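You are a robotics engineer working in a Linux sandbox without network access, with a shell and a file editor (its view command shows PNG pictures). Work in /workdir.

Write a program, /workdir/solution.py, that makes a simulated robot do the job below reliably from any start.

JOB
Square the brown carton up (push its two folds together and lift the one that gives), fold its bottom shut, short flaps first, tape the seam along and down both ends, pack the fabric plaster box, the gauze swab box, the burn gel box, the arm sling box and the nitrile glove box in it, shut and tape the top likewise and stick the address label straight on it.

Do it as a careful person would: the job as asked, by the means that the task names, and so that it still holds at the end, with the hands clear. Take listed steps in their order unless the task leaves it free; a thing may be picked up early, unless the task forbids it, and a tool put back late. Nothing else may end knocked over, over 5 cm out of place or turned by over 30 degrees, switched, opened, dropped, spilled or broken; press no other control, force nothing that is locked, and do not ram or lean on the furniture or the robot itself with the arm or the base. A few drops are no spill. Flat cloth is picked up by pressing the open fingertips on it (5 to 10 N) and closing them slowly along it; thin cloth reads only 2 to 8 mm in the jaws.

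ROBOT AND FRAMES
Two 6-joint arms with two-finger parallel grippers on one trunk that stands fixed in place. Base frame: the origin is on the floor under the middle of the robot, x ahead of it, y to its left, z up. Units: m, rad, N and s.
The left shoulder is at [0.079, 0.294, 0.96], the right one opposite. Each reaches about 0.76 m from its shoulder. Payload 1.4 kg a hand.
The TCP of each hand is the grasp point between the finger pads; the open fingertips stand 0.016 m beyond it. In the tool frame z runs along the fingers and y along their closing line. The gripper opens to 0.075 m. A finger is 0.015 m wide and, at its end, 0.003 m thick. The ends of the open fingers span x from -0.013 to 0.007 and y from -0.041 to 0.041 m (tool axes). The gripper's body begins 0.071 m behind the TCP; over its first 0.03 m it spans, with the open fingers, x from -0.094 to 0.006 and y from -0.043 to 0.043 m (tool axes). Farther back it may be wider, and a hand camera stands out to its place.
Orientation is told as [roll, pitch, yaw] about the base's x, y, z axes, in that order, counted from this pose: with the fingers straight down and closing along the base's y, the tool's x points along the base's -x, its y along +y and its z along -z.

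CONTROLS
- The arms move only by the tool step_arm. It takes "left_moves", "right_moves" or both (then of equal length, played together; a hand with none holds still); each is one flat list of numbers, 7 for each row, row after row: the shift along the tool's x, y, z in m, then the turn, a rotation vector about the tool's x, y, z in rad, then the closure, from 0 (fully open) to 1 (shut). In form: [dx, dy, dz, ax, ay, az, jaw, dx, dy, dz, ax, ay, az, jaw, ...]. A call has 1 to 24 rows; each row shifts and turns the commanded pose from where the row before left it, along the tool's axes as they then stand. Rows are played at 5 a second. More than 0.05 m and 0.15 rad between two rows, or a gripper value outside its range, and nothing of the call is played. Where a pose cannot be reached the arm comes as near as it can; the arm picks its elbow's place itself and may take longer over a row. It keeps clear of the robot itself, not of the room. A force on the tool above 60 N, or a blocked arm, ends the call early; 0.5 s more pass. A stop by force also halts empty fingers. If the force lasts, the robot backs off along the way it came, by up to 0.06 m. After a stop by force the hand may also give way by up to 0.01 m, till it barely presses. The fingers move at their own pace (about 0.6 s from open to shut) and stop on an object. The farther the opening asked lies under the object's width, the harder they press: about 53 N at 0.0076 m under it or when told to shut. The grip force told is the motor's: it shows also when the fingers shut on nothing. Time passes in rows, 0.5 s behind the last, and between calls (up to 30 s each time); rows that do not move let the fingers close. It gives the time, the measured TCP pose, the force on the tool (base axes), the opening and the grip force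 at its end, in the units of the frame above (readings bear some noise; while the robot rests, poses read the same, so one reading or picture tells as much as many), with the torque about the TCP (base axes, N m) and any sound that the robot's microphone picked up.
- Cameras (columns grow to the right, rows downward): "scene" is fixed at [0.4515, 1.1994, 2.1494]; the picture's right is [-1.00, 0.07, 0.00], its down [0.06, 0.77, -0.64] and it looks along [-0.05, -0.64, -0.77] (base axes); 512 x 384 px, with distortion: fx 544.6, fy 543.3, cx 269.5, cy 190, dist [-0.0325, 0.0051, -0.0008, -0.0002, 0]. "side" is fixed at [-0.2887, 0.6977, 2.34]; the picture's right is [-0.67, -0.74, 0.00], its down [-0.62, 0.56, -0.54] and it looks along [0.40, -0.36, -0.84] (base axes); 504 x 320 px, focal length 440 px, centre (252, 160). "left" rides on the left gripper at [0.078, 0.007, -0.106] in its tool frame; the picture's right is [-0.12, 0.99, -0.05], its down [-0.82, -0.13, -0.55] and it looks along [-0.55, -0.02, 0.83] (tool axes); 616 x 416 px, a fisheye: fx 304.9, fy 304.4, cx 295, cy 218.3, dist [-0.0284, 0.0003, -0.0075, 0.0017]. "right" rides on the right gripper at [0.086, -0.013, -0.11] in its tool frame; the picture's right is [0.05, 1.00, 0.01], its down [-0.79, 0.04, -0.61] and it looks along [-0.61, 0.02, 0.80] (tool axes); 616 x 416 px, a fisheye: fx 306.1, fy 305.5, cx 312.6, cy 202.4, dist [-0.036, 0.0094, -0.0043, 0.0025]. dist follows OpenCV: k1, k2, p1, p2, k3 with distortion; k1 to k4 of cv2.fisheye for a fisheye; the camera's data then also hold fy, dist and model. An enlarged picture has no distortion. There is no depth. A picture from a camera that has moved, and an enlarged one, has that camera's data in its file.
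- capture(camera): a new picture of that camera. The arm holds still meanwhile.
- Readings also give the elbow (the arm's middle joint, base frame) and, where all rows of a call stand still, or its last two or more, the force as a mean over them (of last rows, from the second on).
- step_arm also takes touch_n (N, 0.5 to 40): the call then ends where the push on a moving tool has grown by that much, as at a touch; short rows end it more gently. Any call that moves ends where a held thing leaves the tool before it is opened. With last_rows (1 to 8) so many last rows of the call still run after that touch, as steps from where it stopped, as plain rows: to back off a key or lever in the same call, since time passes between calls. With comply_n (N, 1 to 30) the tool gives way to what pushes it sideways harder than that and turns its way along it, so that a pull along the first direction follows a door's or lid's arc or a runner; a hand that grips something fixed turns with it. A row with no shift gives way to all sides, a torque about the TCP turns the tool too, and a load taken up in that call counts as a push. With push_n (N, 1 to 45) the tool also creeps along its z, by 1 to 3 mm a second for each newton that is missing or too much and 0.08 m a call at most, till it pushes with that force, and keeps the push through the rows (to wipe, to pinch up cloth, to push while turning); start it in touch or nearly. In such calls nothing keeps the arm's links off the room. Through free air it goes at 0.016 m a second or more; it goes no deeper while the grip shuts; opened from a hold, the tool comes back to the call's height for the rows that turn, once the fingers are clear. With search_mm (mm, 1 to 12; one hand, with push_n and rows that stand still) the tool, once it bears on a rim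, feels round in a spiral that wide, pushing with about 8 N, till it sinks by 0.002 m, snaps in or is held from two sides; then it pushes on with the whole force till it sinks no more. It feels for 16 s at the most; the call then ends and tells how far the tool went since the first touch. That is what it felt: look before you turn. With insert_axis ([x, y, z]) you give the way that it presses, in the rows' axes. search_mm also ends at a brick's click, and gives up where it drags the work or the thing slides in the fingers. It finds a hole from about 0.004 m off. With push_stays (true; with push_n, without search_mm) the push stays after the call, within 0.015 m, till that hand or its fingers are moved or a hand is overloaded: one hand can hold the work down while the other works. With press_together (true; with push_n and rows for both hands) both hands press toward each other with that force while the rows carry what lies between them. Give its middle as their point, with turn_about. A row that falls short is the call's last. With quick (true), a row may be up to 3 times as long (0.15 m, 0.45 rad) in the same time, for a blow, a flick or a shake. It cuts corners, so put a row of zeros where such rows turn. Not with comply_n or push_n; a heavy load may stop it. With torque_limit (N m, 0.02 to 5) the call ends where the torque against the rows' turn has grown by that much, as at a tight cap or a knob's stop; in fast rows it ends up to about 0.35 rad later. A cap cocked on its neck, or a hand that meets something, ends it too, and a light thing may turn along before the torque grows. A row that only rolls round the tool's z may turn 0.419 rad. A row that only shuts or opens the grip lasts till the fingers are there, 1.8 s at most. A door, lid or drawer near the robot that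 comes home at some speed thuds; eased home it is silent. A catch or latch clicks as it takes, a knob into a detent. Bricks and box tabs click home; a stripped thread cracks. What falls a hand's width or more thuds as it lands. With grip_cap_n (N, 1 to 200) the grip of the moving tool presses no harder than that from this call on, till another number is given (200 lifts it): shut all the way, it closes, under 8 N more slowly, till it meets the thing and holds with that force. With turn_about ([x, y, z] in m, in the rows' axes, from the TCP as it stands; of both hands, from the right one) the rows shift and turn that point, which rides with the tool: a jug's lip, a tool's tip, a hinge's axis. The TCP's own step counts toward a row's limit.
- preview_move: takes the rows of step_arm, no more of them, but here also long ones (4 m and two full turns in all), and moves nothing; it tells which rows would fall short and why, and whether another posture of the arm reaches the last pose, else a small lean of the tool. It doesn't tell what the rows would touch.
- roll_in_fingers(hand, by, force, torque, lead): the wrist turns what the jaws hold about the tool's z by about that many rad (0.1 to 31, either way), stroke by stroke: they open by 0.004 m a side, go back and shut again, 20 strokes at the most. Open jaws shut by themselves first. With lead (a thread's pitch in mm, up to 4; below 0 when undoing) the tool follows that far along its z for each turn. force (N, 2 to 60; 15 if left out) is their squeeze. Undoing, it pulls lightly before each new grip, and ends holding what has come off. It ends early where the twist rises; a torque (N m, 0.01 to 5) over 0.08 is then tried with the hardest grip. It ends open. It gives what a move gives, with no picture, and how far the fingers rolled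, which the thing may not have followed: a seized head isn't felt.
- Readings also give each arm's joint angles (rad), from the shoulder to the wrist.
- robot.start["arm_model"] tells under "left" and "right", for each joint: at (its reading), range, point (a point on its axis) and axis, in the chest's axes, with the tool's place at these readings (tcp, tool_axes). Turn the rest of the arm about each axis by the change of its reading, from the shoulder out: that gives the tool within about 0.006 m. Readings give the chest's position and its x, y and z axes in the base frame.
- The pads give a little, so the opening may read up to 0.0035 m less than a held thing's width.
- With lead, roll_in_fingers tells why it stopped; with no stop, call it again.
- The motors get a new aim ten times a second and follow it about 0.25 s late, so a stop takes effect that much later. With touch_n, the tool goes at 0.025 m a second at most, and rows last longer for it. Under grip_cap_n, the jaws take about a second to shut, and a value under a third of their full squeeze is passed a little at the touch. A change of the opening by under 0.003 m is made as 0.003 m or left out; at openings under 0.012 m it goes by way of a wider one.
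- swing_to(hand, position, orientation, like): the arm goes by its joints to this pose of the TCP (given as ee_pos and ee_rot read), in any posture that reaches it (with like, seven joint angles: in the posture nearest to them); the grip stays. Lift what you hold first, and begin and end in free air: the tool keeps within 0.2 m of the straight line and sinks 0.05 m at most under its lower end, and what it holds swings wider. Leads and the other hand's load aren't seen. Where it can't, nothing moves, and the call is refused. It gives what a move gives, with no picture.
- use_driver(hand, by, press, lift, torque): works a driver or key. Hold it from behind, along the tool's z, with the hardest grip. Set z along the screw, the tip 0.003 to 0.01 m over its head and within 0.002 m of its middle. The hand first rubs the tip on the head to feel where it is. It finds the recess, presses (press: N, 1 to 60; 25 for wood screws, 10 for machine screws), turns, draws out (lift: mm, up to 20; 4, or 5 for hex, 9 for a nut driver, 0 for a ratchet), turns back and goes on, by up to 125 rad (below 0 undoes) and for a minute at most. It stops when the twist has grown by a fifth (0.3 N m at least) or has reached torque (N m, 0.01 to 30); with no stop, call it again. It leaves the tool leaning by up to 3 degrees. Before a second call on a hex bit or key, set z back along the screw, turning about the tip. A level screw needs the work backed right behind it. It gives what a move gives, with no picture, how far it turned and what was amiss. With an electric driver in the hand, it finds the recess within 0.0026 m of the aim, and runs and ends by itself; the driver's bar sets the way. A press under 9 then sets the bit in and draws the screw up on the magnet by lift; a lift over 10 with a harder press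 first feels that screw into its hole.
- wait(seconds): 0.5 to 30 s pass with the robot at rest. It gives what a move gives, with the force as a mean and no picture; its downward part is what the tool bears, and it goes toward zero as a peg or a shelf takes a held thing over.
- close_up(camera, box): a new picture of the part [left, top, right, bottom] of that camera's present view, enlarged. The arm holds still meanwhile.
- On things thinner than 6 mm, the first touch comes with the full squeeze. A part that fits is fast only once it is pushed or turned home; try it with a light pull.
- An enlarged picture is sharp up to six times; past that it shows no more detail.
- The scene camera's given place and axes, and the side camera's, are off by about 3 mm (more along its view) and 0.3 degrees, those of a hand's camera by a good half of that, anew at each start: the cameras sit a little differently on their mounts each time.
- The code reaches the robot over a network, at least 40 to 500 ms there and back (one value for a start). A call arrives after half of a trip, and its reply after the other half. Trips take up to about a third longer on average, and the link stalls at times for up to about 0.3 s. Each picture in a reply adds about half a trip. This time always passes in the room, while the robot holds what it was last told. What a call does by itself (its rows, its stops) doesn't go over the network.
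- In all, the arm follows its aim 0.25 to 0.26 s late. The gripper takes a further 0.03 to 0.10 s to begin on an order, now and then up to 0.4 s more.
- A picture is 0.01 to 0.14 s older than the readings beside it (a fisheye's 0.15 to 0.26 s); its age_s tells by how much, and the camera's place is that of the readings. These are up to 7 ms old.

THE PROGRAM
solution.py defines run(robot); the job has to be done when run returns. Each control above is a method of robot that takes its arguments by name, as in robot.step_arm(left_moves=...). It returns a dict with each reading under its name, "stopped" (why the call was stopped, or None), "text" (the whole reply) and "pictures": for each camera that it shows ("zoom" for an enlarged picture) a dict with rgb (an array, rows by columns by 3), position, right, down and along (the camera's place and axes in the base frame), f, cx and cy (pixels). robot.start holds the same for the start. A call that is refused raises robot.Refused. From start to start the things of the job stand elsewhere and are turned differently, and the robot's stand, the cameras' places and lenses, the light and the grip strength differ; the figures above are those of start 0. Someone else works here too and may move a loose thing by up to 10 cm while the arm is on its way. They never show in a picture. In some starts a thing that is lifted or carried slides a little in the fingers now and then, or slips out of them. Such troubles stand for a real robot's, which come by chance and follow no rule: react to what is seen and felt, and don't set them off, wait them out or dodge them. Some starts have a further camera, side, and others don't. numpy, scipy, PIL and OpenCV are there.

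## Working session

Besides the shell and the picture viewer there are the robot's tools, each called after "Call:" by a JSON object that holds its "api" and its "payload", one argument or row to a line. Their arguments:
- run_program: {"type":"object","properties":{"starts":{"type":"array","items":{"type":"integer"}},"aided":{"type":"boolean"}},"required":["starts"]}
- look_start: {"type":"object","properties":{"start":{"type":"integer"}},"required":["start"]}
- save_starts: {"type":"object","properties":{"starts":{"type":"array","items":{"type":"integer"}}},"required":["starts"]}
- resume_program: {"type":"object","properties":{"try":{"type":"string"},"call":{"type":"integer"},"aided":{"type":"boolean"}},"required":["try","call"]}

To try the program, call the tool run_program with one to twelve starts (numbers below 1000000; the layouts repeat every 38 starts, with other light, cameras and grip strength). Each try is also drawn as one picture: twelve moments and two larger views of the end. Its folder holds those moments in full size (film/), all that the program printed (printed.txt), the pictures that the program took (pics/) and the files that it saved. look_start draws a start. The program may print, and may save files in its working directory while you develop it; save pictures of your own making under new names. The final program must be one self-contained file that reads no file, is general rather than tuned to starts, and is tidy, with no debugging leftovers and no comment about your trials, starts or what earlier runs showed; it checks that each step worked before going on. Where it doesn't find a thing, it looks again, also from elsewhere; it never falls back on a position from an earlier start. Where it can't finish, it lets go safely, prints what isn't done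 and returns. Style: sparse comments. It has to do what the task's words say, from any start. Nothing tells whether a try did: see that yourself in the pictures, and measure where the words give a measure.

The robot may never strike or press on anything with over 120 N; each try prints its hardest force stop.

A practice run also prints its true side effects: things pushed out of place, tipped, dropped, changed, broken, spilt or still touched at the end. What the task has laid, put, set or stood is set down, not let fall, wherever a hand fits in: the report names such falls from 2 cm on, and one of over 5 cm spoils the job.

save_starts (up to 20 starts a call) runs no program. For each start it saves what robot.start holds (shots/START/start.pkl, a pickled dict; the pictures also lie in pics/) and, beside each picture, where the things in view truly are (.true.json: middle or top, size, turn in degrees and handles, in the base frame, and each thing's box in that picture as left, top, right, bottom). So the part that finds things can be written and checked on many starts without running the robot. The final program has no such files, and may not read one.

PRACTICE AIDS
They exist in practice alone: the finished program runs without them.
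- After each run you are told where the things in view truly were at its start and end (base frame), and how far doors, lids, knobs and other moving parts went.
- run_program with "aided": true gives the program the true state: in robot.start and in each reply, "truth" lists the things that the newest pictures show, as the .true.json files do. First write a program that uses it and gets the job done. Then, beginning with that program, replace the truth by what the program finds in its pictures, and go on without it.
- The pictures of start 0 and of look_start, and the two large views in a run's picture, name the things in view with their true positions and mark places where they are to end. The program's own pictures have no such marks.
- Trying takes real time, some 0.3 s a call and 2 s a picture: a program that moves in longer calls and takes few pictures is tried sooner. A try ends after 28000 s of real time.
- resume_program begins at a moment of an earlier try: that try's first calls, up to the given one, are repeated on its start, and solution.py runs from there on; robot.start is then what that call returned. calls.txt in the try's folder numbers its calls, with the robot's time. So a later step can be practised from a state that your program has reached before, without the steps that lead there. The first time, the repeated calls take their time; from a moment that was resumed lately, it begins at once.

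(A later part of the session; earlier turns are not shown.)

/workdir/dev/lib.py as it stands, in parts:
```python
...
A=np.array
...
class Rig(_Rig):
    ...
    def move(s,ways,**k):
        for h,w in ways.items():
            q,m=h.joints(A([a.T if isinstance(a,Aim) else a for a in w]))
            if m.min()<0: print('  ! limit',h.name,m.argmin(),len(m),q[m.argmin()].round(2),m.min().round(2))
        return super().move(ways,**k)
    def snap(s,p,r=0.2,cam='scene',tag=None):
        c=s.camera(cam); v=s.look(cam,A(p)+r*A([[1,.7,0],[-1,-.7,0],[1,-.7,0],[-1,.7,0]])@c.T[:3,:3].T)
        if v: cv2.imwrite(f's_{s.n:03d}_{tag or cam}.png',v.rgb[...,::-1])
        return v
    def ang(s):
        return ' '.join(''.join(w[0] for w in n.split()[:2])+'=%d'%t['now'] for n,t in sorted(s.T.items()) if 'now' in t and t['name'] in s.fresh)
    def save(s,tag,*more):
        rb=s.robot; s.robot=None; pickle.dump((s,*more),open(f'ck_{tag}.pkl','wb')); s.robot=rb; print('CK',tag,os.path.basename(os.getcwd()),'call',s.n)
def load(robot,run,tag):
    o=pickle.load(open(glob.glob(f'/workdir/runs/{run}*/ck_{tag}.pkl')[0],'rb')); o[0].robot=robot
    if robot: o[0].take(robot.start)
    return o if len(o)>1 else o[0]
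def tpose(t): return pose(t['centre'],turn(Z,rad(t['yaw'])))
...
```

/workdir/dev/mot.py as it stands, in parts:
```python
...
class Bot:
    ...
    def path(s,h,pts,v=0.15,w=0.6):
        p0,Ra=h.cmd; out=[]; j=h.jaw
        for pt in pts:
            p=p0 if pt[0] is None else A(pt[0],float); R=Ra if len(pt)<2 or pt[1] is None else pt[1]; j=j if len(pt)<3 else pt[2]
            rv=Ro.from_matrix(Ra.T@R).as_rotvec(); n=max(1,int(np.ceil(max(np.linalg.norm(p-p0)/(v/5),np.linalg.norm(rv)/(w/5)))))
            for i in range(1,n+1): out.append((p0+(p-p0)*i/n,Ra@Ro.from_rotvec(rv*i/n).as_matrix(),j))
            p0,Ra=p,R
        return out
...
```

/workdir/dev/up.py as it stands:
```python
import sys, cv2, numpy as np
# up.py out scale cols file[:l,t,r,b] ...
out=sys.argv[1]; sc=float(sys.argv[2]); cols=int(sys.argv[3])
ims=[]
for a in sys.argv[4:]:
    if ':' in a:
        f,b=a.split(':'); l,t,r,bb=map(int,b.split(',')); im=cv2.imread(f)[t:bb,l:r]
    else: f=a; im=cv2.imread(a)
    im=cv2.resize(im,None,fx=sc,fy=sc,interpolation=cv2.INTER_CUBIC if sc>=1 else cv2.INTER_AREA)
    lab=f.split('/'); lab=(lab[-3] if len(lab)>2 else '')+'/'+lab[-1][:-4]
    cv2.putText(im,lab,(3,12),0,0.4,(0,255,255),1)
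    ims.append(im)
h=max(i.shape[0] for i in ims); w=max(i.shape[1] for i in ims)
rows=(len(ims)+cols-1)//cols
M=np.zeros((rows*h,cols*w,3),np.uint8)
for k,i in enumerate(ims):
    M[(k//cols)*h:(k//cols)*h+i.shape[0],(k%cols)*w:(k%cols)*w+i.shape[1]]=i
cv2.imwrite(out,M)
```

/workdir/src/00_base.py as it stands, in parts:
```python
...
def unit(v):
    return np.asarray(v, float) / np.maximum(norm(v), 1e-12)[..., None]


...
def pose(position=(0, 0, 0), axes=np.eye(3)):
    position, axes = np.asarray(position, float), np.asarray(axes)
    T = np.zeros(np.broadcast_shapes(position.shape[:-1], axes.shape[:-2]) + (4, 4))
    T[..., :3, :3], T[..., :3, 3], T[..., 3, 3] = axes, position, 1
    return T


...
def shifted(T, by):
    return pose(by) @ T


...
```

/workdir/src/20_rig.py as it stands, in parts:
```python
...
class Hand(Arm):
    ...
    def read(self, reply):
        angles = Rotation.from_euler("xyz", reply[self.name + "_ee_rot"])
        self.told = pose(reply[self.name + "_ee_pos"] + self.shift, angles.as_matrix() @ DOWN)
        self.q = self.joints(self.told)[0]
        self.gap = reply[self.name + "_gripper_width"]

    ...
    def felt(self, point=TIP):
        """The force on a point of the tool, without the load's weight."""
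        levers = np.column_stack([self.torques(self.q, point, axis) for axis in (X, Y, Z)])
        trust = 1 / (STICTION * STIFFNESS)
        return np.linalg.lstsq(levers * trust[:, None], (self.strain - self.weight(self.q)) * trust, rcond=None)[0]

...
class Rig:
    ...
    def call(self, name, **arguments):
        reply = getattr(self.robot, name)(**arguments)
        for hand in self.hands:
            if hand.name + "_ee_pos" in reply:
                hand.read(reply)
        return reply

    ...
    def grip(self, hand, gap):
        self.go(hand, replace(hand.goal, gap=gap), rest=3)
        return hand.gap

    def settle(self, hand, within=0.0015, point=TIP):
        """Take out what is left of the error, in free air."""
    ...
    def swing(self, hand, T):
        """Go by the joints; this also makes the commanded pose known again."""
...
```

View /workdir/start0/pics/000_scene.png

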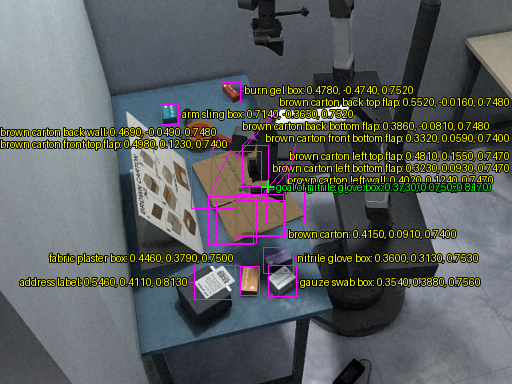

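```bash
cd /workdir && ls runs/013_start8 runs/012_start8 runs/011_start8 && cat runs/013_start8/printed.txt && python3 -c "
import json
t=json.load(open('shots/8/pics/000_scene.true.json')) if __import__('os').path.exists('shots/8/pics/000_scene.true.json') else None
print(json.dumps(t)[:5000])
"; ls shots/8 shots/8/pics
```

```text
runs/011_start8:
calls.txt
ck_a.pkl
ck_b.pkl
ck_cal.pkl
film
film.png
pics
printed.txt
s_076_scene.png
s_080_scene.png
s_086_scene.png
s_089_scene.png
solution.py
views.pkl

runs/012_start8:
calls.txt
ck_a.pkl
ck_b.pkl
film
film.png
pics
printed.txt
s_072_scene.png
s_076_scene.png
s_082_scene.png
s_085_scene.png
solution.py

runs/013_start8:
calls.txt
film
film.png
pics
printed.txt
s_081_scene.png
solution.py
10 2.0 L [-4.1 -0.9 -0. ] [-0.5 10.9  0.6] R [ 3.3 -4.  -0.4] [  0.9 -10.6  -1.8] [0.423, 0.026, 0.825]
15 2.0 L [-7.1 -0.4 -0.7] [-0.5 16.3  0.2] R [ 4.3 -3.7 -0.3] [  1.4 -15.8  -2.5] [0.423, 0.026, 0.825]
20 2.0 L [-10.2  -0.5  -1.7] [-0.6 21.8 -0.3] R [ 5.4 -3.6 -0.4] [  2.  -20.9  -3.1] [0.423, 0.026, 0.825]
25 2.0 L [-13.4  -0.2  -2.5] [-0.5 27.3 -1.1] R [ 6.4 -3.7 -0.2] [  2.7 -26.1  -4. ] [0.423, 0.026, 0.825]
  stopped 77 stopped in row 4 (right hand): the arm was blocked (hand on something outside); the commanded pose is now the measured one
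30 2.0 L [-1.  -7.4 -1.1] [0. 0. 0.] R [-1.5 -4.  -0.1] [0. 0. 0.] [0.422, 0.029, 0.825]
  stopped 78 stopped in row 19 (right hand): the arm was blocked (hand on something outside); the commanded pose is now the measured one
35 2.0 L [ 3.  -4.5 -1.2] [0. 0. 0.] R [ 0.7 12.6  9.4] [0. 0. 0.] [0.429, 0.024, 0.825]
40 2.0 L [197.8 -72.3 139.2] [2.9 4.5 8.5] R [-215.5  -64.6   92.2] [ 1.  -3.4  6.3] [0.416, -0.01, 0.825]
{"time_s": 0.0, "things": [{"name": "brown carton", "centre": [0.467, 0.027, 0.748], "size": [0.22, 0.101, 0.004], "yaw": -87.0, "tilt": 0, "foot_top_z": [0.747, 0.75], "box": [230, 215, 274, 263]}, {"name": "fabric plaster box", "centre": [0.605, -0.509, 0.759], "size": [0.081, 0.048, 0.025], "yaw": 144.0, "tilt": 0, "foot_top_z": [0.747, 0.772], "box": [187, 116, 211, 134]}, {"name": "brown carton inside", "top": [0.423, 0.025, 0.825], "size": [0.208, 0.138], "yaw": -87.0}, {"name": "gauze swab box", "centre": [0.694, -0.484, 0.765], "size": [0.067, 0.052, 0.036], "yaw": -92.0, "tilt": 0, "foot_top_z": [0.747, 0.783], "box": [167, 119, 184, 139]}, {"name": "burn gel box", "centre": [0.388, 0.255, 0.761], "size": [0.091, 0.033, 0.029], "yaw": 44.0, "tilt": 0, "foot_top_z": [0.747, 0.775], "box": [275, 274, 307, 312]}, {"name": "arm sling box", "centre": [0.472, 0.371, 0.761], "size": [0.077, 0.05, 0.029], "yaw": 14.0, "tilt": 0, "foot_top_z": [0.747, 0.775], "box": [245, 323, 283, 360]}, {"name": "nitrile glove box", "centre": [0.511, 0.288, 0.762], "size": [0.077, 0.046, 0.031], "yaw": -165.0, "tilt": 0, "foot_top_z": [0.747, 0.777], "box": [225, 294, 261, 327]}, {"name": "address label", "centre": [0.616, 0.325, 0.822], "size": [0.064, 0.096, 0.0], "yaw": -79.0, "tilt": 0, "foot_top_z": [0.821, 0.823], "box": [173, 300, 222, 338]}, {"name": "brown carton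 right bottom flap", "centre": [0.391, -0.162, 0.751], "handles": [[0.36, -0.139, 0.75]], "moves": "turns", "axis": [-0.05, 1.0, -0.03], "pivot": [0.429, -0.16, 0.751], "now": -0.0, "shut_open": [90.0, 0.0]}, {"name": "brown carton back bottom flap", "centre": [0.385, -0.127, 0.758], "handles": [[0.357, -0.164, 0.758]], "moves": "turns", "axis": [0.05, -1.0, 0.0], "pivot": [0.424, -0.125, 0.758], "now": 0.0, "shut_open": [90.0, 0.0], "box": [253, 165, 288, 215]}, {"name": "red tape gun", "centre": [0.604, -0.306, 0.776], "size": [0.307, 0.125, 0.058], "yaw": 36.0, "tilt": 0, "foot_top_z": [0.747, 0.805], "handles": [[0.539, -0.375, 0.776]], "box": [152, 130, 231, 176]}, {"name": "brown carton back wall", "centre": [0.474, -0.123, 0.758], "moves": "turns", "axis": [-1.0, -0.05, 0.0], "pivot": [0.479, -0.233, 0.756], "now": 178.0, "shut_open": [90.0, 0.0], "box": [223, 167, 265, 220]}]}
shots/8:
pics
start.pkl

shots/8/pics:
000_left.json
000_left.png
000_left.true.json
000_right.json
000_right.png
000_right.true.json
000_scene.json
000_scene.png
000_scene.true.json
000_side.json
000_side.png
000_side.true.json
```

```bash
cd /workdir && sed -i '/print(hand.name, len(lags)/d' src/30_calib.py && cat > solution.py <<'EOF'
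import sys; sys.path.insert(0,'/workdir/dev')
from lib import *
def run(robot):
    b=rig=load(robot,'012','a'); np.set_printoptions(precision=1)
    c=b.T['brown carton']; L,R=rig.hands
    y=np.radians(c['yaw']); u=A([np.cos(y),np.sin(y),0]); v=np.cross(Z,u); zt=c['foot_top_z'][0]
    C=A(c['centre']); C[2]=zt
    f1=C-0.11*u-0.0*v; hinge=C+0.11*u; f2=C+0.26*u-0.0*v
    RL=lambda t:aim(-Z*np.cos(t)+u*np.sin(t)+0.4*v,-v); RR=lambda t:aim(-Z*np.cos(t)+0.4*v-np.sin(t)*u,-v)
    tip=lambda p,R,F=np.zeros(3):Aim(pose(p,R)@pose(-TIP),0,F)
    def pr(t): print(t,b.T['left wall']['now'],'L',(at(L.T,TIP)-f1)@A([u,v,Z]).T*1000,L.felt(),'R',(at(R.T,TIP)-f2)@A([u,v,Z]).T*1000,R.felt(),b.T['brown carton']['tilt'],b.T['back wall']['pivot'][2])
    b.move({L:[tip(f1,RL(.3),10*u)],R:[tip(f2+0.03*Z,RR(.1),-10*u)]},speed=0.03); pr('lift')
    F=22
    for tl,tr in((.3,.1),(.3,.2),(.4,.2),(.4,.1),(.4,0),(.2,0),(.2,.2),(.5,.3)):
        b.move({L:[tip(f1+0.000*Z,RL(tl),F*u+F*.08*Z)],R:[tip(f2+0.03*Z,RR(tr),-F*u-F*.08*Z)]},speed=0.03,spin=.1); pr((tl,tr))
        if b.T['left wall']['now']>4: break
    b.snap(hinge,0.25); b.snap(f1,0.05);b.snap(f2,0.05); b.snap(f1,0.05,'side');b.snap(f2,0.05,'side')
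    b.snap(at(L.T,TIP),0.03,'left');b.snap(at(R.T,TIP),0.03,'right')
EOF
```

```text
(no output)
```

Call:
{"api": "resume_program", "payload": {
  "try": "012_start8",
  "call": 72,
  "aided": true
}}

```text
start 8: the program ran to its end; ended at 111 s after 16 calls; force stops 0; side effects: rc carton is still touched; rc carton right is still touched; rc carton left is still touched; picture: runs/014_start8/film.png
truly, at the start (base frame, m): brown carton middle [0.467, 0.027, 0.748], turned -87.0 degrees; fabric plaster box middle [0.605, -0.509, 0.759], turned 144.0 degrees; brown carton inside top [0.423, 0.025, 0.825], turned -87.0 degrees; gauze swab box middle [0.694, -0.484, 0.765], turned -92.0 degrees; burn gel box middle [0.388, 0.255, 0.761], turned 44.0 degrees; arm sling box middle [0.472, 0.371, 0.761], turned 14.0 degrees; nitrile glove box middle [0.511, 0.288, 0.762], turned -165.0 degrees; address label middle [0.616, 0.325, 0.822], turned -79.0 degrees; brown carton right bottom flap middle [0.391, -0.162, 0.751], turned to -0.0 degrees (shut 90.0, open 0.0); brown carton back bottom flap middle [0.385, -0.127, 0.758], turned to 0.0 degrees (shut 90.0, open 0.0); red tape gun middle [0.604, -0.306, 0.776], turned 36.0 degrees; brown carton back wall middle [0.474, -0.123, 0.758], turned to 178.0 degrees (shut 90.0, open 0.0)
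truly, at the end (base frame, m): brown carton middle [0.462, 0.022, 0.757], turned -85.0 degrees; fabric plaster box middle [0.605, -0.509, 0.759], turned 144.0 degrees; brown carton inside top [0.418, 0.023, 0.834], turned -85.0 degrees; gauze swab box middle [0.694, -0.484, 0.765], turned -92.0 degrees; burn gel box middle [0.388, 0.255, 0.761], turned 44.0 degrees; arm sling box middle [0.472, 0.371, 0.761], turned 14.0 degrees; nitrile glove box middle [0.511, 0.288, 0.762], turned -165.0 degrees; address label middle [0.616, 0.325, 0.822], turned -79.0 degrees; brown carton right wall middle [0.477, -0.162, 0.773], turned to 2.3 degrees (shut 90.0, open 0.0); brown carton left wall middle [0.46, 0.057, 0.761], turned to 2.3 degrees (shut 90.0, open 0.0); brown carton left top flap middle [0.544, 0.064, 0.761], turned to 0.0 degrees (shut 90.0, open 0.0); brown carton back wall middle [0.474, -0.127, 0.777], turned to 177.7 degrees (shut 90.0, open 0.0); brown carton right bottom flap middle [0.392, -0.169, 0.773], turned to -0.0 degrees (shut 90.0, open 0.0); brown carton left bottom flap middle [0.375, 0.05, 0.762], turned to 0.0 degrees (shut 90.0, open 0.0); red tape gun middle [0.604, -0.306, 0.776], turned 36.0 degrees; brown carton back top flap middle [0.563, -0.12, 0.777], turned to 0.0 degrees (shut 90.0, open 0.0)
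truly, parts that move: brown carton right bottom flap turns from 90 (shut) to 0 (open) degrees: -0 at the start, -0 to -0 on the way, -0 at the end; brown carton back bottom flap turns from 90 (shut) to 0 (open) degrees: 0 at the start, 0 to 0 on the way, 0 at the end; brown carton back wall turns from 90 (shut) to 0 (open) degrees: 178 at the start, 177.7 to 178 on the way, 177.7 at the end; brown carton right wall turns from 90 (shut) to 0 (open) degrees: 2 at the start, 2 to 2.3 on the way, 2.3 at the end; brown carton left wall turns from 90 (shut) to 0 (open) degrees: 2 at the start, 2 to 2.3 on the way, 2.3 at the end; brown carton left top flap turns from 90 (shut) to 0 (open) degrees: 0 at the start, 0 to 0 on the way, 0 at the end; brown carton left bottom flap turns from 90 (shut) to 0 (open) degrees: 0 at the start, 0 to 0 on the way, 0 at the end; brown carton back top flap turns from 90 (shut) to 0 (open) degrees: 0 at the start, 0 to 0 on the way, 0 at the end
lift 2.0 L [-3.7  0.6  0.2] [-0.3 10.7 -0.7] R [ 2.1 -1.2 28.9] [  1.  -10.3  -1.5] 4 0.785
(0.3, 0.1) 2.0 L [-11.3   0.6  -2.4] [-0.6 23.9 -3.4] R [ 4.1  0.2 30.6] [  1.8 -22.9  -0.4] 5 0.787
(0.3, 0.2) 2.0 L [-11.6   0.7  -2.4] [-0.6 24.  -3.5] R [ 3.7 -1.9 28.1] [  2.1 -22.2  -1.3] 5 0.786
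(0.4, 0.2) 2.0 L [-10.5  -0.7  -3.8] [-0.6 23.5 -4.8] R [ 4.4 -1.2 28.5] [  2.2 -22.3  -1. ] 5 0.786
(0.4, 0.1) 2.0 L [-10.5  -0.6  -3.7] [-0.6 23.5 -4.8] R [ 3.5  1.2 30.9] [  0.1 -22.5   5. ] 5 0.787
(0.4, 0) 2.0 L [-10.8  -0.6  -3.6] [-0.7 23.6 -4.5] R [ 3.9  2.8 31. ] [  0.7 -21.8   3.6] 5 0.788
(0.2, 0) 2.2 L [-10.2  -4.1  -2. ] [-2.  24.1  2.5] R [ 3.9  2.8 31.1] [  0.6 -21.8   3.6] 5 0.788
(0.2, 0.2) 2.2 L [-7.5 -4.7 -2.1] [-1.5 23.6  0.8] R [ 6.7  2.4 28.6] [  3.2 -22.3  -2.6] 5 0.786
(0.5, 0.3) 2.3 L [-4.  -8.5 -4.8] [-1.4 22.7 -4.2] R [ 8.9  0.9 24.4] [  3.1 -22.3  -2.6] 4 0.783
```

```bash
cd /workdir && ls runs/014_start8/*.png && python3 dev/up.py view/a.png 0.7 4 runs/014_start8/s_*.png
```

```text
runs/014_start8/film.png
runs/014_start8/s_082_scene.png
runs/014_start8/s_083_scene.png
runs/014_start8/s_084_scene.png
runs/014_start8/s_085_side.png
runs/014_start8/s_086_side.png
runs/014_start8/s_087_left.png
runs/014_start8/s_088_right.png
```

View /workdir/view/a.png

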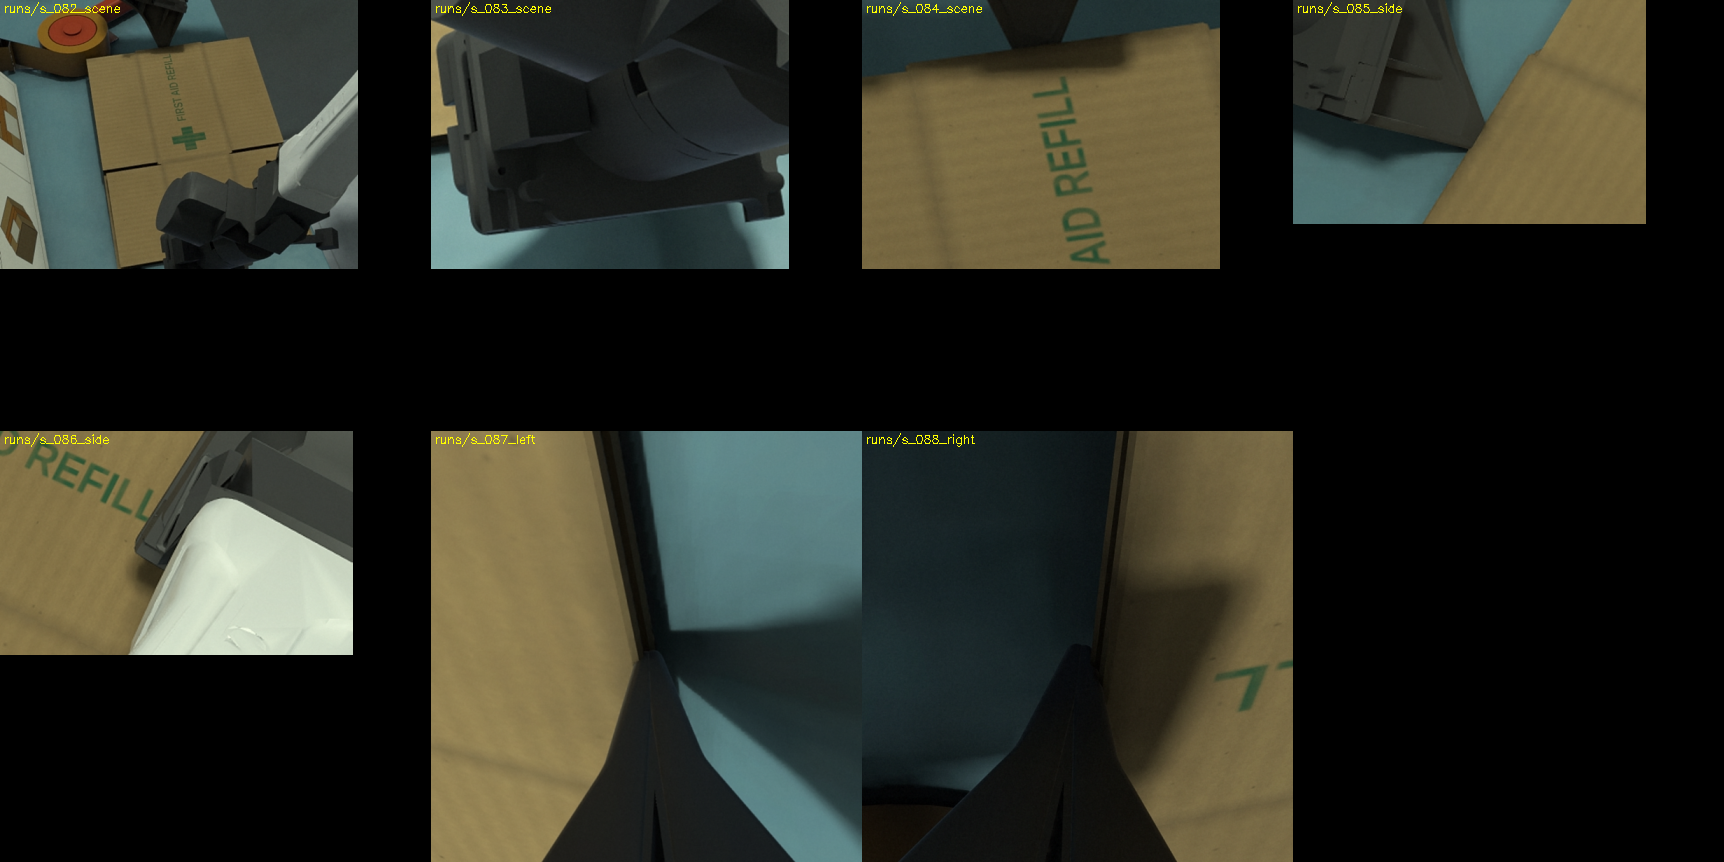

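```bash
cd /workdir && python3 - <<'EOF'
s=open('solution.py').read()
i=s.index("    F=22")
s=s[:i]+'''    for F,tl,tr,h in((22,.2,0,.03),(22,.1,0,.03),(22,.1,-.1,.03),(26,.15,0,.03),(26,.15,.1,.03),(26,.15,.2,.03),(26,.15,.3,.03),(26,.15,.4,.04),(26,.1,.3,.06),(26,.0,.3,.08)):
        s=(h-.005)/.37; p=f2+h*Z-u*.37*(1-np.sqrt(1-s*s))
        if b.move({L:[tip(f1+0.002*Z,RL(tl),F*u+F*s*Z)],R:[tip(p,RR(tr),-F*u-F*s*Z)]},speed=0.03,spin=.1): break
        pr((F,tl,tr,h))
        if b.T['left wall']['now']>4: break
    b.snap(hinge,0.25)
'''
open('solution.py','w').write(s)
EOF
```

```text
(no output)
```

Call:
{"api": "resume_program", "payload": {
  "try": "012_start8",
  "call": 72,
  "aided": true
}}

```text
start 8: the program ran to its end; ended at 91 s after 3 calls; force stops 0; side effects: rc carton left is still touched; rc carton right is still touched; rc carton back is still touched; picture: runs/015_start8/film.png
truly, at the start (base frame, m): brown carton middle [0.467, 0.027, 0.748], turned -87.0 degrees; fabric plaster box middle [0.605, -0.509, 0.759], turned 144.0 degrees; brown carton inside top [0.423, 0.025, 0.825], turned -87.0 degrees; gauze swab box middle [0.694, -0.484, 0.765], turned -92.0 degrees; burn gel box middle [0.388, 0.255, 0.761], turned 44.0 degrees; arm sling box middle [0.472, 0.371, 0.761], turned 14.0 degrees; nitrile glove box middle [0.511, 0.288, 0.762], turned -165.0 degrees; address label middle [0.616, 0.325, 0.822], turned -79.0 degrees; brown carton right bottom flap middle [0.391, -0.162, 0.751], turned to -0.0 degrees (shut 90.0, open 0.0); brown carton back bottom flap middle [0.385, -0.127, 0.758], turned to 0.0 degrees (shut 90.0, open 0.0); red tape gun middle [0.604, -0.306, 0.776], turned 36.0 degrees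; brown carton back wall middle [0.474, -0.123, 0.758], turned to 178.0 degrees (shut 90.0, open 0.0)
truly, at the end (base frame, m): brown carton middle [0.468, 0.024, 0.748], turned -85.0 degrees; fabric plaster box middle [0.605, -0.509, 0.759], turned 144.0 degrees; brown carton inside top [0.424, 0.02, 0.825], turned -85.0 degrees; gauze swab box middle [0.694, -0.484, 0.765], turned -92.0 degrees; burn gel box middle [0.388, 0.255, 0.761], turned 44.0 degrees; arm sling box middle [0.472, 0.371, 0.761], turned 14.0 degrees; nitrile glove box middle [0.511, 0.288, 0.762], turned -165.0 degrees; address label middle [0.616, 0.325, 0.822], turned -79.0 degrees; brown carton left wall middle [0.465, 0.062, 0.773], turned to 15.9 degrees (shut 90.0, open 0.0); brown carton right wall middle [0.485, -0.158, 0.769], turned to 15.9 degrees (shut 90.0, open 0.0); brown carton left top flap middle [0.549, 0.07, 0.773], turned to -0.0 degrees (shut 90.0, open 0.0); brown carton back wall middle [0.481, -0.12, 0.793], turned to 164.1 degrees (shut 90.0, open 0.0); brown carton left bottom flap middle [0.38, 0.054, 0.773], turned to -0.0 degrees (shut 90.0, open 0.0); brown carton right bottom flap middle [0.4, -0.166, 0.769], turned to -0.0 degrees (shut 90.0, open 0.0); red tape gun middle [0.604, -0.306, 0.776], turned 36.0 degrees; brown carton back top flap middle [0.57, -0.112, 0.793], turned to -0.0 degrees (shut 90.0, open 0.0)
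truly, parts that move: brown carton right bottom flap turns from 90 (shut) to 0 (open) degrees: -0 at the start, -0 to -0 on the way, -0 at the end; brown carton back bottom flap turns from 90 (shut) to 0 (open) degrees: 0 at the start, 0 to 0 on the way, 0 at the end; brown carton back wall turns from 90 (shut) to 0 (open) degrees: 178 at the start, 164.1 to 178 on the way, 164.1 at the end; brown carton right wall turns from 90 (shut) to 0 (open) degrees: 2 at the start, 2 to 15.9 on the way, 15.9 at the end; brown carton left wall turns from 90 (shut) to 0 (open) degrees: 2 at the start, 2 to 15.9 on the way, 15.9 at the end; brown carton left top flap turns from 90 (shut) to 0 (open) degrees: 0 at the start, 0 to 0 on the way, -0 at the end; brown carton left bottom flap turns from 90 (shut) to 0 (open) degrees: 0 at the start, 0 to 0 on the way, -0 at the end; brown carton back top flap turns from 90 (shut) to 0 (open) degrees: 0 at the start, 0 to 0 on the way, -0 at the end
lift 2.0 L [-3.7  0.6  0.2] [-0.3 10.7 -0.7] R [ 2.1 -1.2 28.9] [  1.  -10.3  -1.5] 4 0.785
(22, 0.2, 0, 0.03) 15.9 L [-7.1 -6.3 -1.9] [-2.  23.6  3.2] R [ 2.4  8.3 34.9] [ -0.4 -21.6   6.3] 0 0.792
```

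```bash
cd /workdir
python3 - <<'EOF'
s=open('solution.py').read()
i=s.index("    b.snap(hinge")
s=s[:i]+'''    def arc(th,F):
        t=rad(th); p=hinge+0.15*(u*np.cos(t)+Z*np.sin(t))+0.003*Z; e=unit(p-f1); s=np.arcsin(e[2])
        n=Z*np.cos(s)-u*np.sin(s)
        return tip(f1+0.002*Z,RL(min(.2+t*.4,1.0)),F*u*e@u*u if False else F*u*np.cos(s)),tip(p-0.008*n,RR(0.1-s),-F*e)
    for th,F in((18,12),(20,6),(30,5),(45,4),(60,4),(75,3),(90,3),(105,3)):
        l,r=arc(th,F); b.move({L:[l],R:[r]},speed=0.04); pr((th,F))
    b.snap(C+.07*Z,0.25); b.save('sq')
    for th,F in((105,1),(105,0),(95,0),(85,0),(75,0),(60,0),(45,0),(30,0)):
        l,r=arc(th,F); b.move({L:[l],R:[r]},speed=0.04); pr((th,F))
        if b.T['left wall']['now']>th+12: break
    b.call('wait',seconds=10); b.snap(C+.07*Z,0.25); pr('w')
'''
open('solution.py','w').write(s)
EOF
```

```text
(no output)
```

Call:
{"api": "resume_program", "payload": {
  "try": "012_start8",
  "call": 72,
  "aided": true
}}

```text
start 8: the program ran to its end; ended at 119 s after 14 calls; force stops 0; side effects: rc carton right is still touched; rc carton left is still touched; picture: runs/016_start8/film.png
truly, at the start (base frame, m): brown carton middle [0.467, 0.027, 0.748], turned -87.0 degrees; fabric plaster box middle [0.605, -0.509, 0.759], turned 144.0 degrees; brown carton inside top [0.423, 0.025, 0.825], turned -87.0 degrees; gauze swab box middle [0.694, -0.484, 0.765], turned -92.0 degrees; burn gel box middle [0.388, 0.255, 0.761], turned 44.0 degrees; arm sling box middle [0.472, 0.371, 0.761], turned 14.0 degrees; nitrile glove box middle [0.511, 0.288, 0.762], turned -165.0 degrees; address label middle [0.616, 0.325, 0.822], turned -79.0 degrees; brown carton right bottom flap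 middle [0.391, -0.162, 0.751], turned to -0.0 degrees (shut 90.0, open 0.0); brown carton back bottom flap middle [0.385, -0.127, 0.758], turned to 0.0 degrees (shut 90.0, open 0.0); red tape gun middle [0.604, -0.306, 0.776], turned 36.0 degrees; brown carton back wall middle [0.474, -0.123, 0.758], turned to 178.0 degrees (shut 90.0, open 0.0)
truly, at the end (base frame, m): brown carton middle [0.469, 0.028, 0.75], turned -84.0 degrees; fabric plaster box middle [0.605, -0.509, 0.759], turned 144.0 degrees; brown carton inside top [0.425, 0.023, 0.827], turned -84.0 degrees; gauze swab box middle [0.694, -0.484, 0.765], turned -92.0 degrees; burn gel box middle [0.388, 0.255, 0.761], turned 44.0 degrees; arm sling box middle [0.472, 0.371, 0.761], turned 14.0 degrees; nitrile glove box middle [0.511, 0.288, 0.762], turned -165.0 degrees; address label middle [0.616, 0.325, 0.822], turned -79.0 degrees; brown carton left wall middle [0.455, 0.174, 0.818], turned to 117.8 degrees (shut 90.0, open 0.0); brown carton right wall middle [0.478, -0.048, 0.818], turned to 117.8 degrees (shut 90.0, open 0.0); brown carton left top flap middle [0.539, 0.182, 0.818], turned to -0.0 degrees (shut 90.0, open 0.0); brown carton left bottom flap middle [0.37, 0.165, 0.819], turned to -0.0 degrees (shut 90.0, open 0.0); brown carton right top flap middle [0.562, -0.04, 0.818], turned to -0.0 degrees (shut 90.0, open 0.0); brown carton right bottom flap middle [0.393, -0.057, 0.818], turned to -0.0 degrees (shut 90.0, open 0.0); brown carton back wall middle [0.463, 0.097, 0.887], turned to 62.2 degrees (shut 90.0, open 0.0); brown carton back top flap middle [0.551, 0.106, 0.886], turned to -0.0 degrees (shut 90.0, open 0.0)
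truly, parts that move: brown carton right bottom flap turns from 90 (shut) to 0 (open) degrees: -0 at the start, -0 to -0 on the way, -0 at the end; brown carton back bottom flap turns from 90 (shut) to 0 (open) degrees: 0 at the start, 0 to 0 on the way, -0 at the end; brown carton back wall turns from 90 (shut) to 0 (open) degrees: 178 at the start, 61.6 to 178 on the way, 62.2 at the end; brown carton right wall turns from 90 (shut) to 0 (open) degrees: 2 at the start, 2 to 118.4 on the way, 117.8 at the end; brown carton left wall turns from 90 (shut) to 0 (open) degrees: 2 at the start, 2 to 118.4 on the way, 117.8 at the end; brown carton left top flap turns from 90 (shut) to 0 (open) degrees: 0 at the start, 0 to 0 on the way, -0 at the end; brown carton left bottom flap turns from 90 (shut) to 0 (open) degrees: 0 at the start, 0 to 0 on the way, -0 at the end; brown carton back top flap turns from 90 (shut) to 0 (open) degrees: 0 at the start, 0 to 0 on the way, -0 at the end
lift 2.0 L [-3.7  0.6  0.2] [-0.3 10.7 -0.7] R [ 2.1 -1.2 28.9] [  1.  -10.3  -1.5] 4 0.785
(22, 0.2, 0, 0.03) 15.9 L [-7.1 -6.3 -1.9] [-2.  23.6  3.2] R [ 2.4  8.3 34.9] [ -0.4 -21.6   6.3] 0 0.792
(18, 12) 20.2 L [-3.5 -6.4 -0.7] [-0.9 12.5 -2.5] R [-2.7 10.9 46.7] [  1.1 -11.8   2.2] 0 0.802
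(20, 6) 20.0 L [-3.5 -3.9  0.5] [-0.5  6.5 -1. ] R [-6.2  1.6 46.9] [ 0.2 -6.2  1.2] 0 0.802
(30, 5) 20.0 L [-7.3 -2.3  0.1] [-0.5  6.1 -1.1] R [-13.4  -2.8  67.1] [ 0.6 -5.4 -0.6] 3 0.822
(45, 4) 21.9 L [-9.2 -2.4 -0.3] [-1.5  6.2  1.5] R [-24.2  -2.6 102.7] [ 0.6 -6.2  1.1] 8 0.857
(60, 4) 60.0 L [-6.  -1.8 -1.7] [-0.5  4.9  0.5] R [-72.4  -0.3 126.2] [-0.1 -3.5  2.1] 0 0.88
(75, 3) 74.4 L [-5.1 -2.  -2.2] [-0.4  3.5 -0.5] R [-106.4    0.4  142. ] [ 0.3 -2.6  1.8] 0 0.895
(90, 3) 91.7 L [-4.7 -2.3 -3. ] [-0.   3.1 -0.8] R [-149.7    0.7  149.4] [-0.4 -1.8  2.7] 0 0.9
  ! limit right 0 1 [0.8 1.3 0.2 1.7 0.7 0.6] -0.16
(105, 3) 117.5 L [-2.1 -3.5 -2.8] [-0.4  2.5 -1.1] R [-206.8   12.4  130.3] [2.2 0.9 1.7] 1 0.884
CK sq 016_start8 call 83
  ! limit right 0 1 [0.8 1.3 0.2 1.7 0.7 0.6] -0.16
(105, 1) 117.7 L [-2.8 -3.8 -2.4] [-0.4  1.6 -0. ] R [-203.4   14.   128.4] [0.7 0.7 0.9] 1 0.884
w 117.8 L [-2.8 -3.8 -2.4] [-0.4  1.5 -0. ] R [-202.7   13.6  127. ] [1.4 0.9 0.2] 1 0.884
```

```bash
cd /workdir && cat > solution.py <<'EOF'
import sys; sys.path.insert(0,'/workdir/dev')
from lib import *
def run(robot):
    b=rig=load(robot,'016','sq'); np.set_printoptions(precision=1)
    c=b.T['brown carton']; L,R=rig.hands
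    y=np.radians(c['yaw']); u=A([np.cos(y),np.sin(y),0]); v=np.cross(Z,u); zt=0.747
    C=A(c['centre']); C[2]=zt
    for k in range(5):
        b.go(R,Aim(shifted(R.goal.T,0.04*u)),speed=0.05); print(k,b.ang(),R.felt())
    b.go(L,Aim(shifted(L.goal.T,-0.02*u+0.02*Z)),speed=0.05)
    for k in range(3):
        b.call('wait',seconds=10); print(b.ang())
    b.snap(C+.07*Z,0.25); b.save('rel')
EOF
```

```text
(no output)
```

Call:
{"api": "resume_program", "payload": {
  "try": "016_start8",
  "call": 83,
  "aided": true
}}

```text
start 8: the program ran to its end; ended at 149 s after 10 calls; force stops 0; side effects: none; picture: runs/017_start8/film.png
truly, at the start (base frame, m): brown carton middle [0.467, 0.027, 0.748], turned -87.0 degrees; fabric plaster box middle [0.605, -0.509, 0.759], turned 144.0 degrees; brown carton inside top [0.423, 0.025, 0.825], turned -87.0 degrees; gauze swab box middle [0.694, -0.484, 0.765], turned -92.0 degrees; burn gel box middle [0.388, 0.255, 0.761], turned 44.0 degrees; arm sling box middle [0.472, 0.371, 0.761], turned 14.0 degrees; nitrile glove box middle [0.511, 0.288, 0.762], turned -165.0 degrees; address label middle [0.616, 0.325, 0.822], turned -79.0 degrees; brown carton right bottom flap middle [0.391, -0.162, 0.751], turned to -0.0 degrees (shut 90.0, open 0.0); brown carton back bottom flap middle [0.385, -0.127, 0.758], turned to 0.0 degrees (shut 90.0, open 0.0); red tape gun middle [0.604, -0.306, 0.776], turned 36.0 degrees; brown carton back wall middle [0.474, -0.123, 0.758], turned to 178.0 degrees (shut 90.0, open 0.0)
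truly, at the end (base frame, m): brown carton middle [0.466, 0.026, 0.748], turned -85.0 degrees; fabric plaster box middle [0.605, -0.509, 0.759], turned 144.0 degrees; brown carton inside top [0.421, 0.021, 0.825], turned -85.0 degrees; gauze swab box middle [0.694, -0.484, 0.765], turned -92.0 degrees; burn gel box middle [0.388, 0.255, 0.761], turned 44.0 degrees; arm sling box middle [0.472, 0.371, 0.761], turned 14.0 degrees; nitrile glove box middle [0.511, 0.288, 0.762], turned -165.0 degrees; address label middle [0.616, 0.325, 0.822], turned -79.0 degrees; brown carton left wall middle [0.459, 0.094, 0.813], turned to 55.5 degrees (shut 90.0, open 0.0); brown carton left top flap middle [0.544, 0.102, 0.813], turned to -0.0 degrees (shut 90.0, open 0.0); brown carton left bottom flap middle [0.375, 0.087, 0.813], turned to -0.0 degrees (shut 90.0, open 0.0); brown carton right wall middle [0.48, -0.128, 0.811], turned to 55.5 degrees (shut 90.0, open 0.0); brown carton right top flap middle [0.564, -0.12, 0.811], turned to -0.0 degrees (shut 90.0, open 0.0); brown carton right bottom flap middle [0.395, -0.136, 0.811], turned to -0.0 degrees (shut 90.0, open 0.0); brown carton front top flap middle [0.554, 0.034, 0.749], turned to 0.2 degrees (shut 90.0, open 0.0); brown carton front bottom flap middle [0.377, 0.017, 0.749], turned to 0.1 degrees (shut 90.0, open 0.0)
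truly, parts that move: brown carton right bottom flap turns from 90 (shut) to 0 (open) degrees: -0 at the start, -0 to -0 on the way, -0 at the end; brown carton back bottom flap turns from 90 (shut) to 0 (open) degrees: 0 at the start, 0 to 0 on the way, -0 at the end; brown carton back wall turns from 90 (shut) to 0 (open) degrees: 178 at the start, 61.6 to 178 on the way, 124.5 at the end; brown carton right wall turns from 90 (shut) to 0 (open) degrees: 2 at the start, 2 to 118.4 on the way, 55.5 at the end; brown carton left wall turns from 90 (shut) to 0 (open) degrees: 2 at the start, 2 to 118.4 on the way, 55.5 at the end; brown carton left top flap turns from 90 (shut) to 0 (open) degrees: 0 at the start, 0 to 0 on the way, -0 at the end; brown carton left bottom flap turns from 90 (shut) to 0 (open) degrees: 0 at the start, 0 to 0 on the way, -0 at the end; brown carton back top flap turns from 90 (shut) to 0 (open) degrees: 0 at the start, 0 to 0 on the way, -0 at the end
0 bt=0 bw=87 lb=0 lt=0 lw=92 rb=0 rt=0 rw=92 [ 0.  -0.6  0.1]
1 bt=0 bw=102 lb=0 lt=0 lw=77 rb=0 rt=0 rw=77 [ 0.4 -0.4  0.4]
2 bt=0 bw=123 lb=0 lt=0 lw=56 rb=0 rt=0 rw=56 [-0.2 -0.1  0.1]
3 bw=123 ft=0 lb=0 lt=0 lw=56 rb=0 rt=0 rw=56 [ 0.2 -0.5 -1.1]
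4 fb=0 ft=0 lb=0 lt=0 lw=56 rb=0 rt=0 rw=56 [ 0.6 -0.3 -0.7]
fb=0 ft=0 lb=0 lt=0 lw=55 rb=0 rt=0 rw=55
fb=0 ft=0 lb=0 lt=0 lw=55 rb=0 rt=0 rw=55
fb=0 ft=0 lb=0 lt=0 lw=55 rb=0 rt=0 rw=55
CK rel 017_start8 call 93
```

```bash
cd /workdir
cat > solution.py <<'EOF'
import sys; sys.path.insert(0,'/workdir/dev')
from lib import *
def run(robot):
    b=rig=load(robot,'011','cal'); np.set_printoptions(precision=3)
    g=b.T['red tape gun']; L,R=rig.hands
    G=tpose(g); u,v=G[:3,0],G[:3,1]; h=A(g['handles'][0])
    T=pose(h,aim(-Z+0.35*u,-u))
    vs=[]
    for d,z,t in((-0.09,0.15,0.2),(-0.03,.12,.25)):
        b.swing(R,pose(h+d*u+z*Z,aim(-Z+t*u,-u))); b.settle(R)
        vs.append(b.snap(G[:3,3],0.12,'right'))
    for cam in('scene','side'): vs.append(b.snap(G[:3,3],0.17,cam)); vs.append(b.snap(at(G,(.13,-.02,0)),0.06,cam))
    b.go(R,T@pose((0,0,-0.05)),T,speed=0.08); b.settle(R); print('gap',b.grip(R,0),b.T['red tape gun'])
    b.save('grip',vs,G)
    b.go(R,shifted(T,0.12*Z),speed=0.05); print(R.T[:3,3]-T[:3,3],R.strain,R.felt(),b.T['red tape gun'],b.last['right_wrist_force'],b.last['right_moment'])
    b.snap(b.T['red tape gun']['centre'],0.2)
EOF
```

```text
(no output)
```

Call:
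{"api": "resume_program", "payload": {
  "try": "011_start8",
  "call": 66,
  "aided": true
}}

```text
start 8: the program ran to its end; ended at 95 s after 18 calls; force stops 0; side effects: rc gun is still touched; picture: runs/018_start8/film.png
truly, at the start (base frame, m): brown carton middle [0.467, 0.027, 0.748], turned -87.0 degrees; fabric plaster box middle [0.605, -0.509, 0.759], turned 144.0 degrees; brown carton inside top [0.423, 0.025, 0.825], turned -87.0 degrees; gauze swab box middle [0.694, -0.484, 0.765], turned -92.0 degrees; burn gel box middle [0.388, 0.255, 0.761], turned 44.0 degrees; arm sling box middle [0.472, 0.371, 0.761], turned 14.0 degrees; nitrile glove box middle [0.511, 0.288, 0.762], turned -165.0 degrees; address label middle [0.616, 0.325, 0.822], turned -79.0 degrees; brown carton right bottom flap middle [0.391, -0.162, 0.751], turned to -0.0 degrees (shut 90.0, open 0.0); brown carton back bottom flap middle [0.385, -0.127, 0.758], turned to 0.0 degrees (shut 90.0, open 0.0); red tape gun middle [0.604, -0.306, 0.776], turned 36.0 degrees; brown carton back wall middle [0.474, -0.123, 0.758], turned to 178.0 degrees (shut 90.0, open 0.0)
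truly, at the end (base frame, m): brown carton middle [0.467, 0.027, 0.748], turned -87.0 degrees; fabric plaster box middle [0.605, -0.509, 0.759], turned 144.0 degrees; brown carton inside top [0.423, 0.025, 0.825], turned -87.0 degrees; gauze swab box middle [0.694, -0.484, 0.765], turned -92.0 degrees; burn gel box middle [0.388, 0.255, 0.761], turned 44.0 degrees; arm sling box middle [0.472, 0.371, 0.761], turned 14.0 degrees; nitrile glove box middle [0.511, 0.288, 0.762], turned -165.0 degrees; address label middle [0.616, 0.325, 0.822], turned -79.0 degrees; red tape gun middle [0.588, -0.31, 0.864], turned 37.0 degrees; brown carton right wall middle [0.476, -0.158, 0.751], turned to 2.0 degrees (shut 90.0, open 0.0); brown carton right top flap middle [0.561, -0.154, 0.751], turned to -0.0 degrees (shut 90.0, open 0.0); brown carton right bottom flap middle [0.391, -0.162, 0.751], turned to -0.0 degrees (shut 90.0, open 0.0); brown carton back wall middle [0.474, -0.123, 0.758], turned to 178.0 degrees (shut 90.0, open 0.0); brown carton back top flap middle [0.563, -0.118, 0.758], turned to 0.0 degrees (shut 90.0, open 0.0); brown carton back bottom flap middle [0.385, -0.127, 0.758], turned to 0.0 degrees (shut 90.0, open 0.0); brown carton front top flap middle [0.556, 0.031, 0.748], turned to 0.0 degrees (shut 90.0, open 0.0)
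truly, parts that move: brown carton right bottom flap turns from 90 (shut) to 0 (open) degrees: -0 at the start, -0 to -0 on the way, -0 at the end; brown carton back bottom flap turns from 90 (shut) to 0 (open) degrees: 0 at the start, 0 to 0 on the way, 0 at the end; brown carton back wall turns from 90 (shut) to 0 (open) degrees: 178 at the start, 178 to 178 on the way, 178 at the end; brown carton back top flap turns from 90 (shut) to 0 (open) degrees: 0 at the start, 0 to 0 on the way, 0 at the end; brown carton right wall turns from 90 (shut) to 0 (open) degrees: 2 at the start, 2 to 2 on the way, 2 at the end; brown carton right top flap turns from 90 (shut) to 0 (open) degrees: -0 at the start, -0 to -0 on the way, -0 at the end; brown carton front top flap turns from 90 (shut) to 0 (open) degrees: 0 at the start, 0 to 0 on the way, 0 at the end; brown carton front bottom flap turns from 90 (shut) to 0 (open) degrees: 0 at the start, 0 to 0 on the way, 0 at the end
gap 0.022 {'name': 'red tape gun', 'centre': [0.604, -0.307, 0.776], 'size': [0.307, 0.125, 0.058], 'yaw': 37.0, 'tilt': 0, 'foot_top_z': [0.747, 0.805], 'handles': [[0.54, -0.377, 0.776]]}
CK grip 018_start8 call 82
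[-0.017 -0.002  0.097] [0.253 3.35  0.651 0.365 0.354 0.037] [-1.244 -1.156 -5.581] {'name': 'red tape gun', 'centre': [0.588, -0.31, 0.864], 'size': [0.307, 0.125, 0.058], 'yaw': 37.0, 'tilt': 5, 'foot_top_z': [0.821, 0.907], 'handles': [[0.523, -0.38, 0.871]]} [-1.8, 0.7, -5.0] [-0.33, 0.32, -0.02]
```

```bash
cd /workdir && ls runs/018_start8/*.png && python3 dev/up.py view/a.png 0.8 4 runs/018_start8/s_*.png
```

```text
runs/018_start8/film.png
runs/018_start8/s_071_right.png
runs/018_start8/s_076_right.png
runs/018_start8/s_077_scene.png
runs/018_start8/s_078_scene.png
runs/018_start8/s_079_side.png
runs/018_start8/s_080_side.png
runs/018_start8/s_084_scene.png
```

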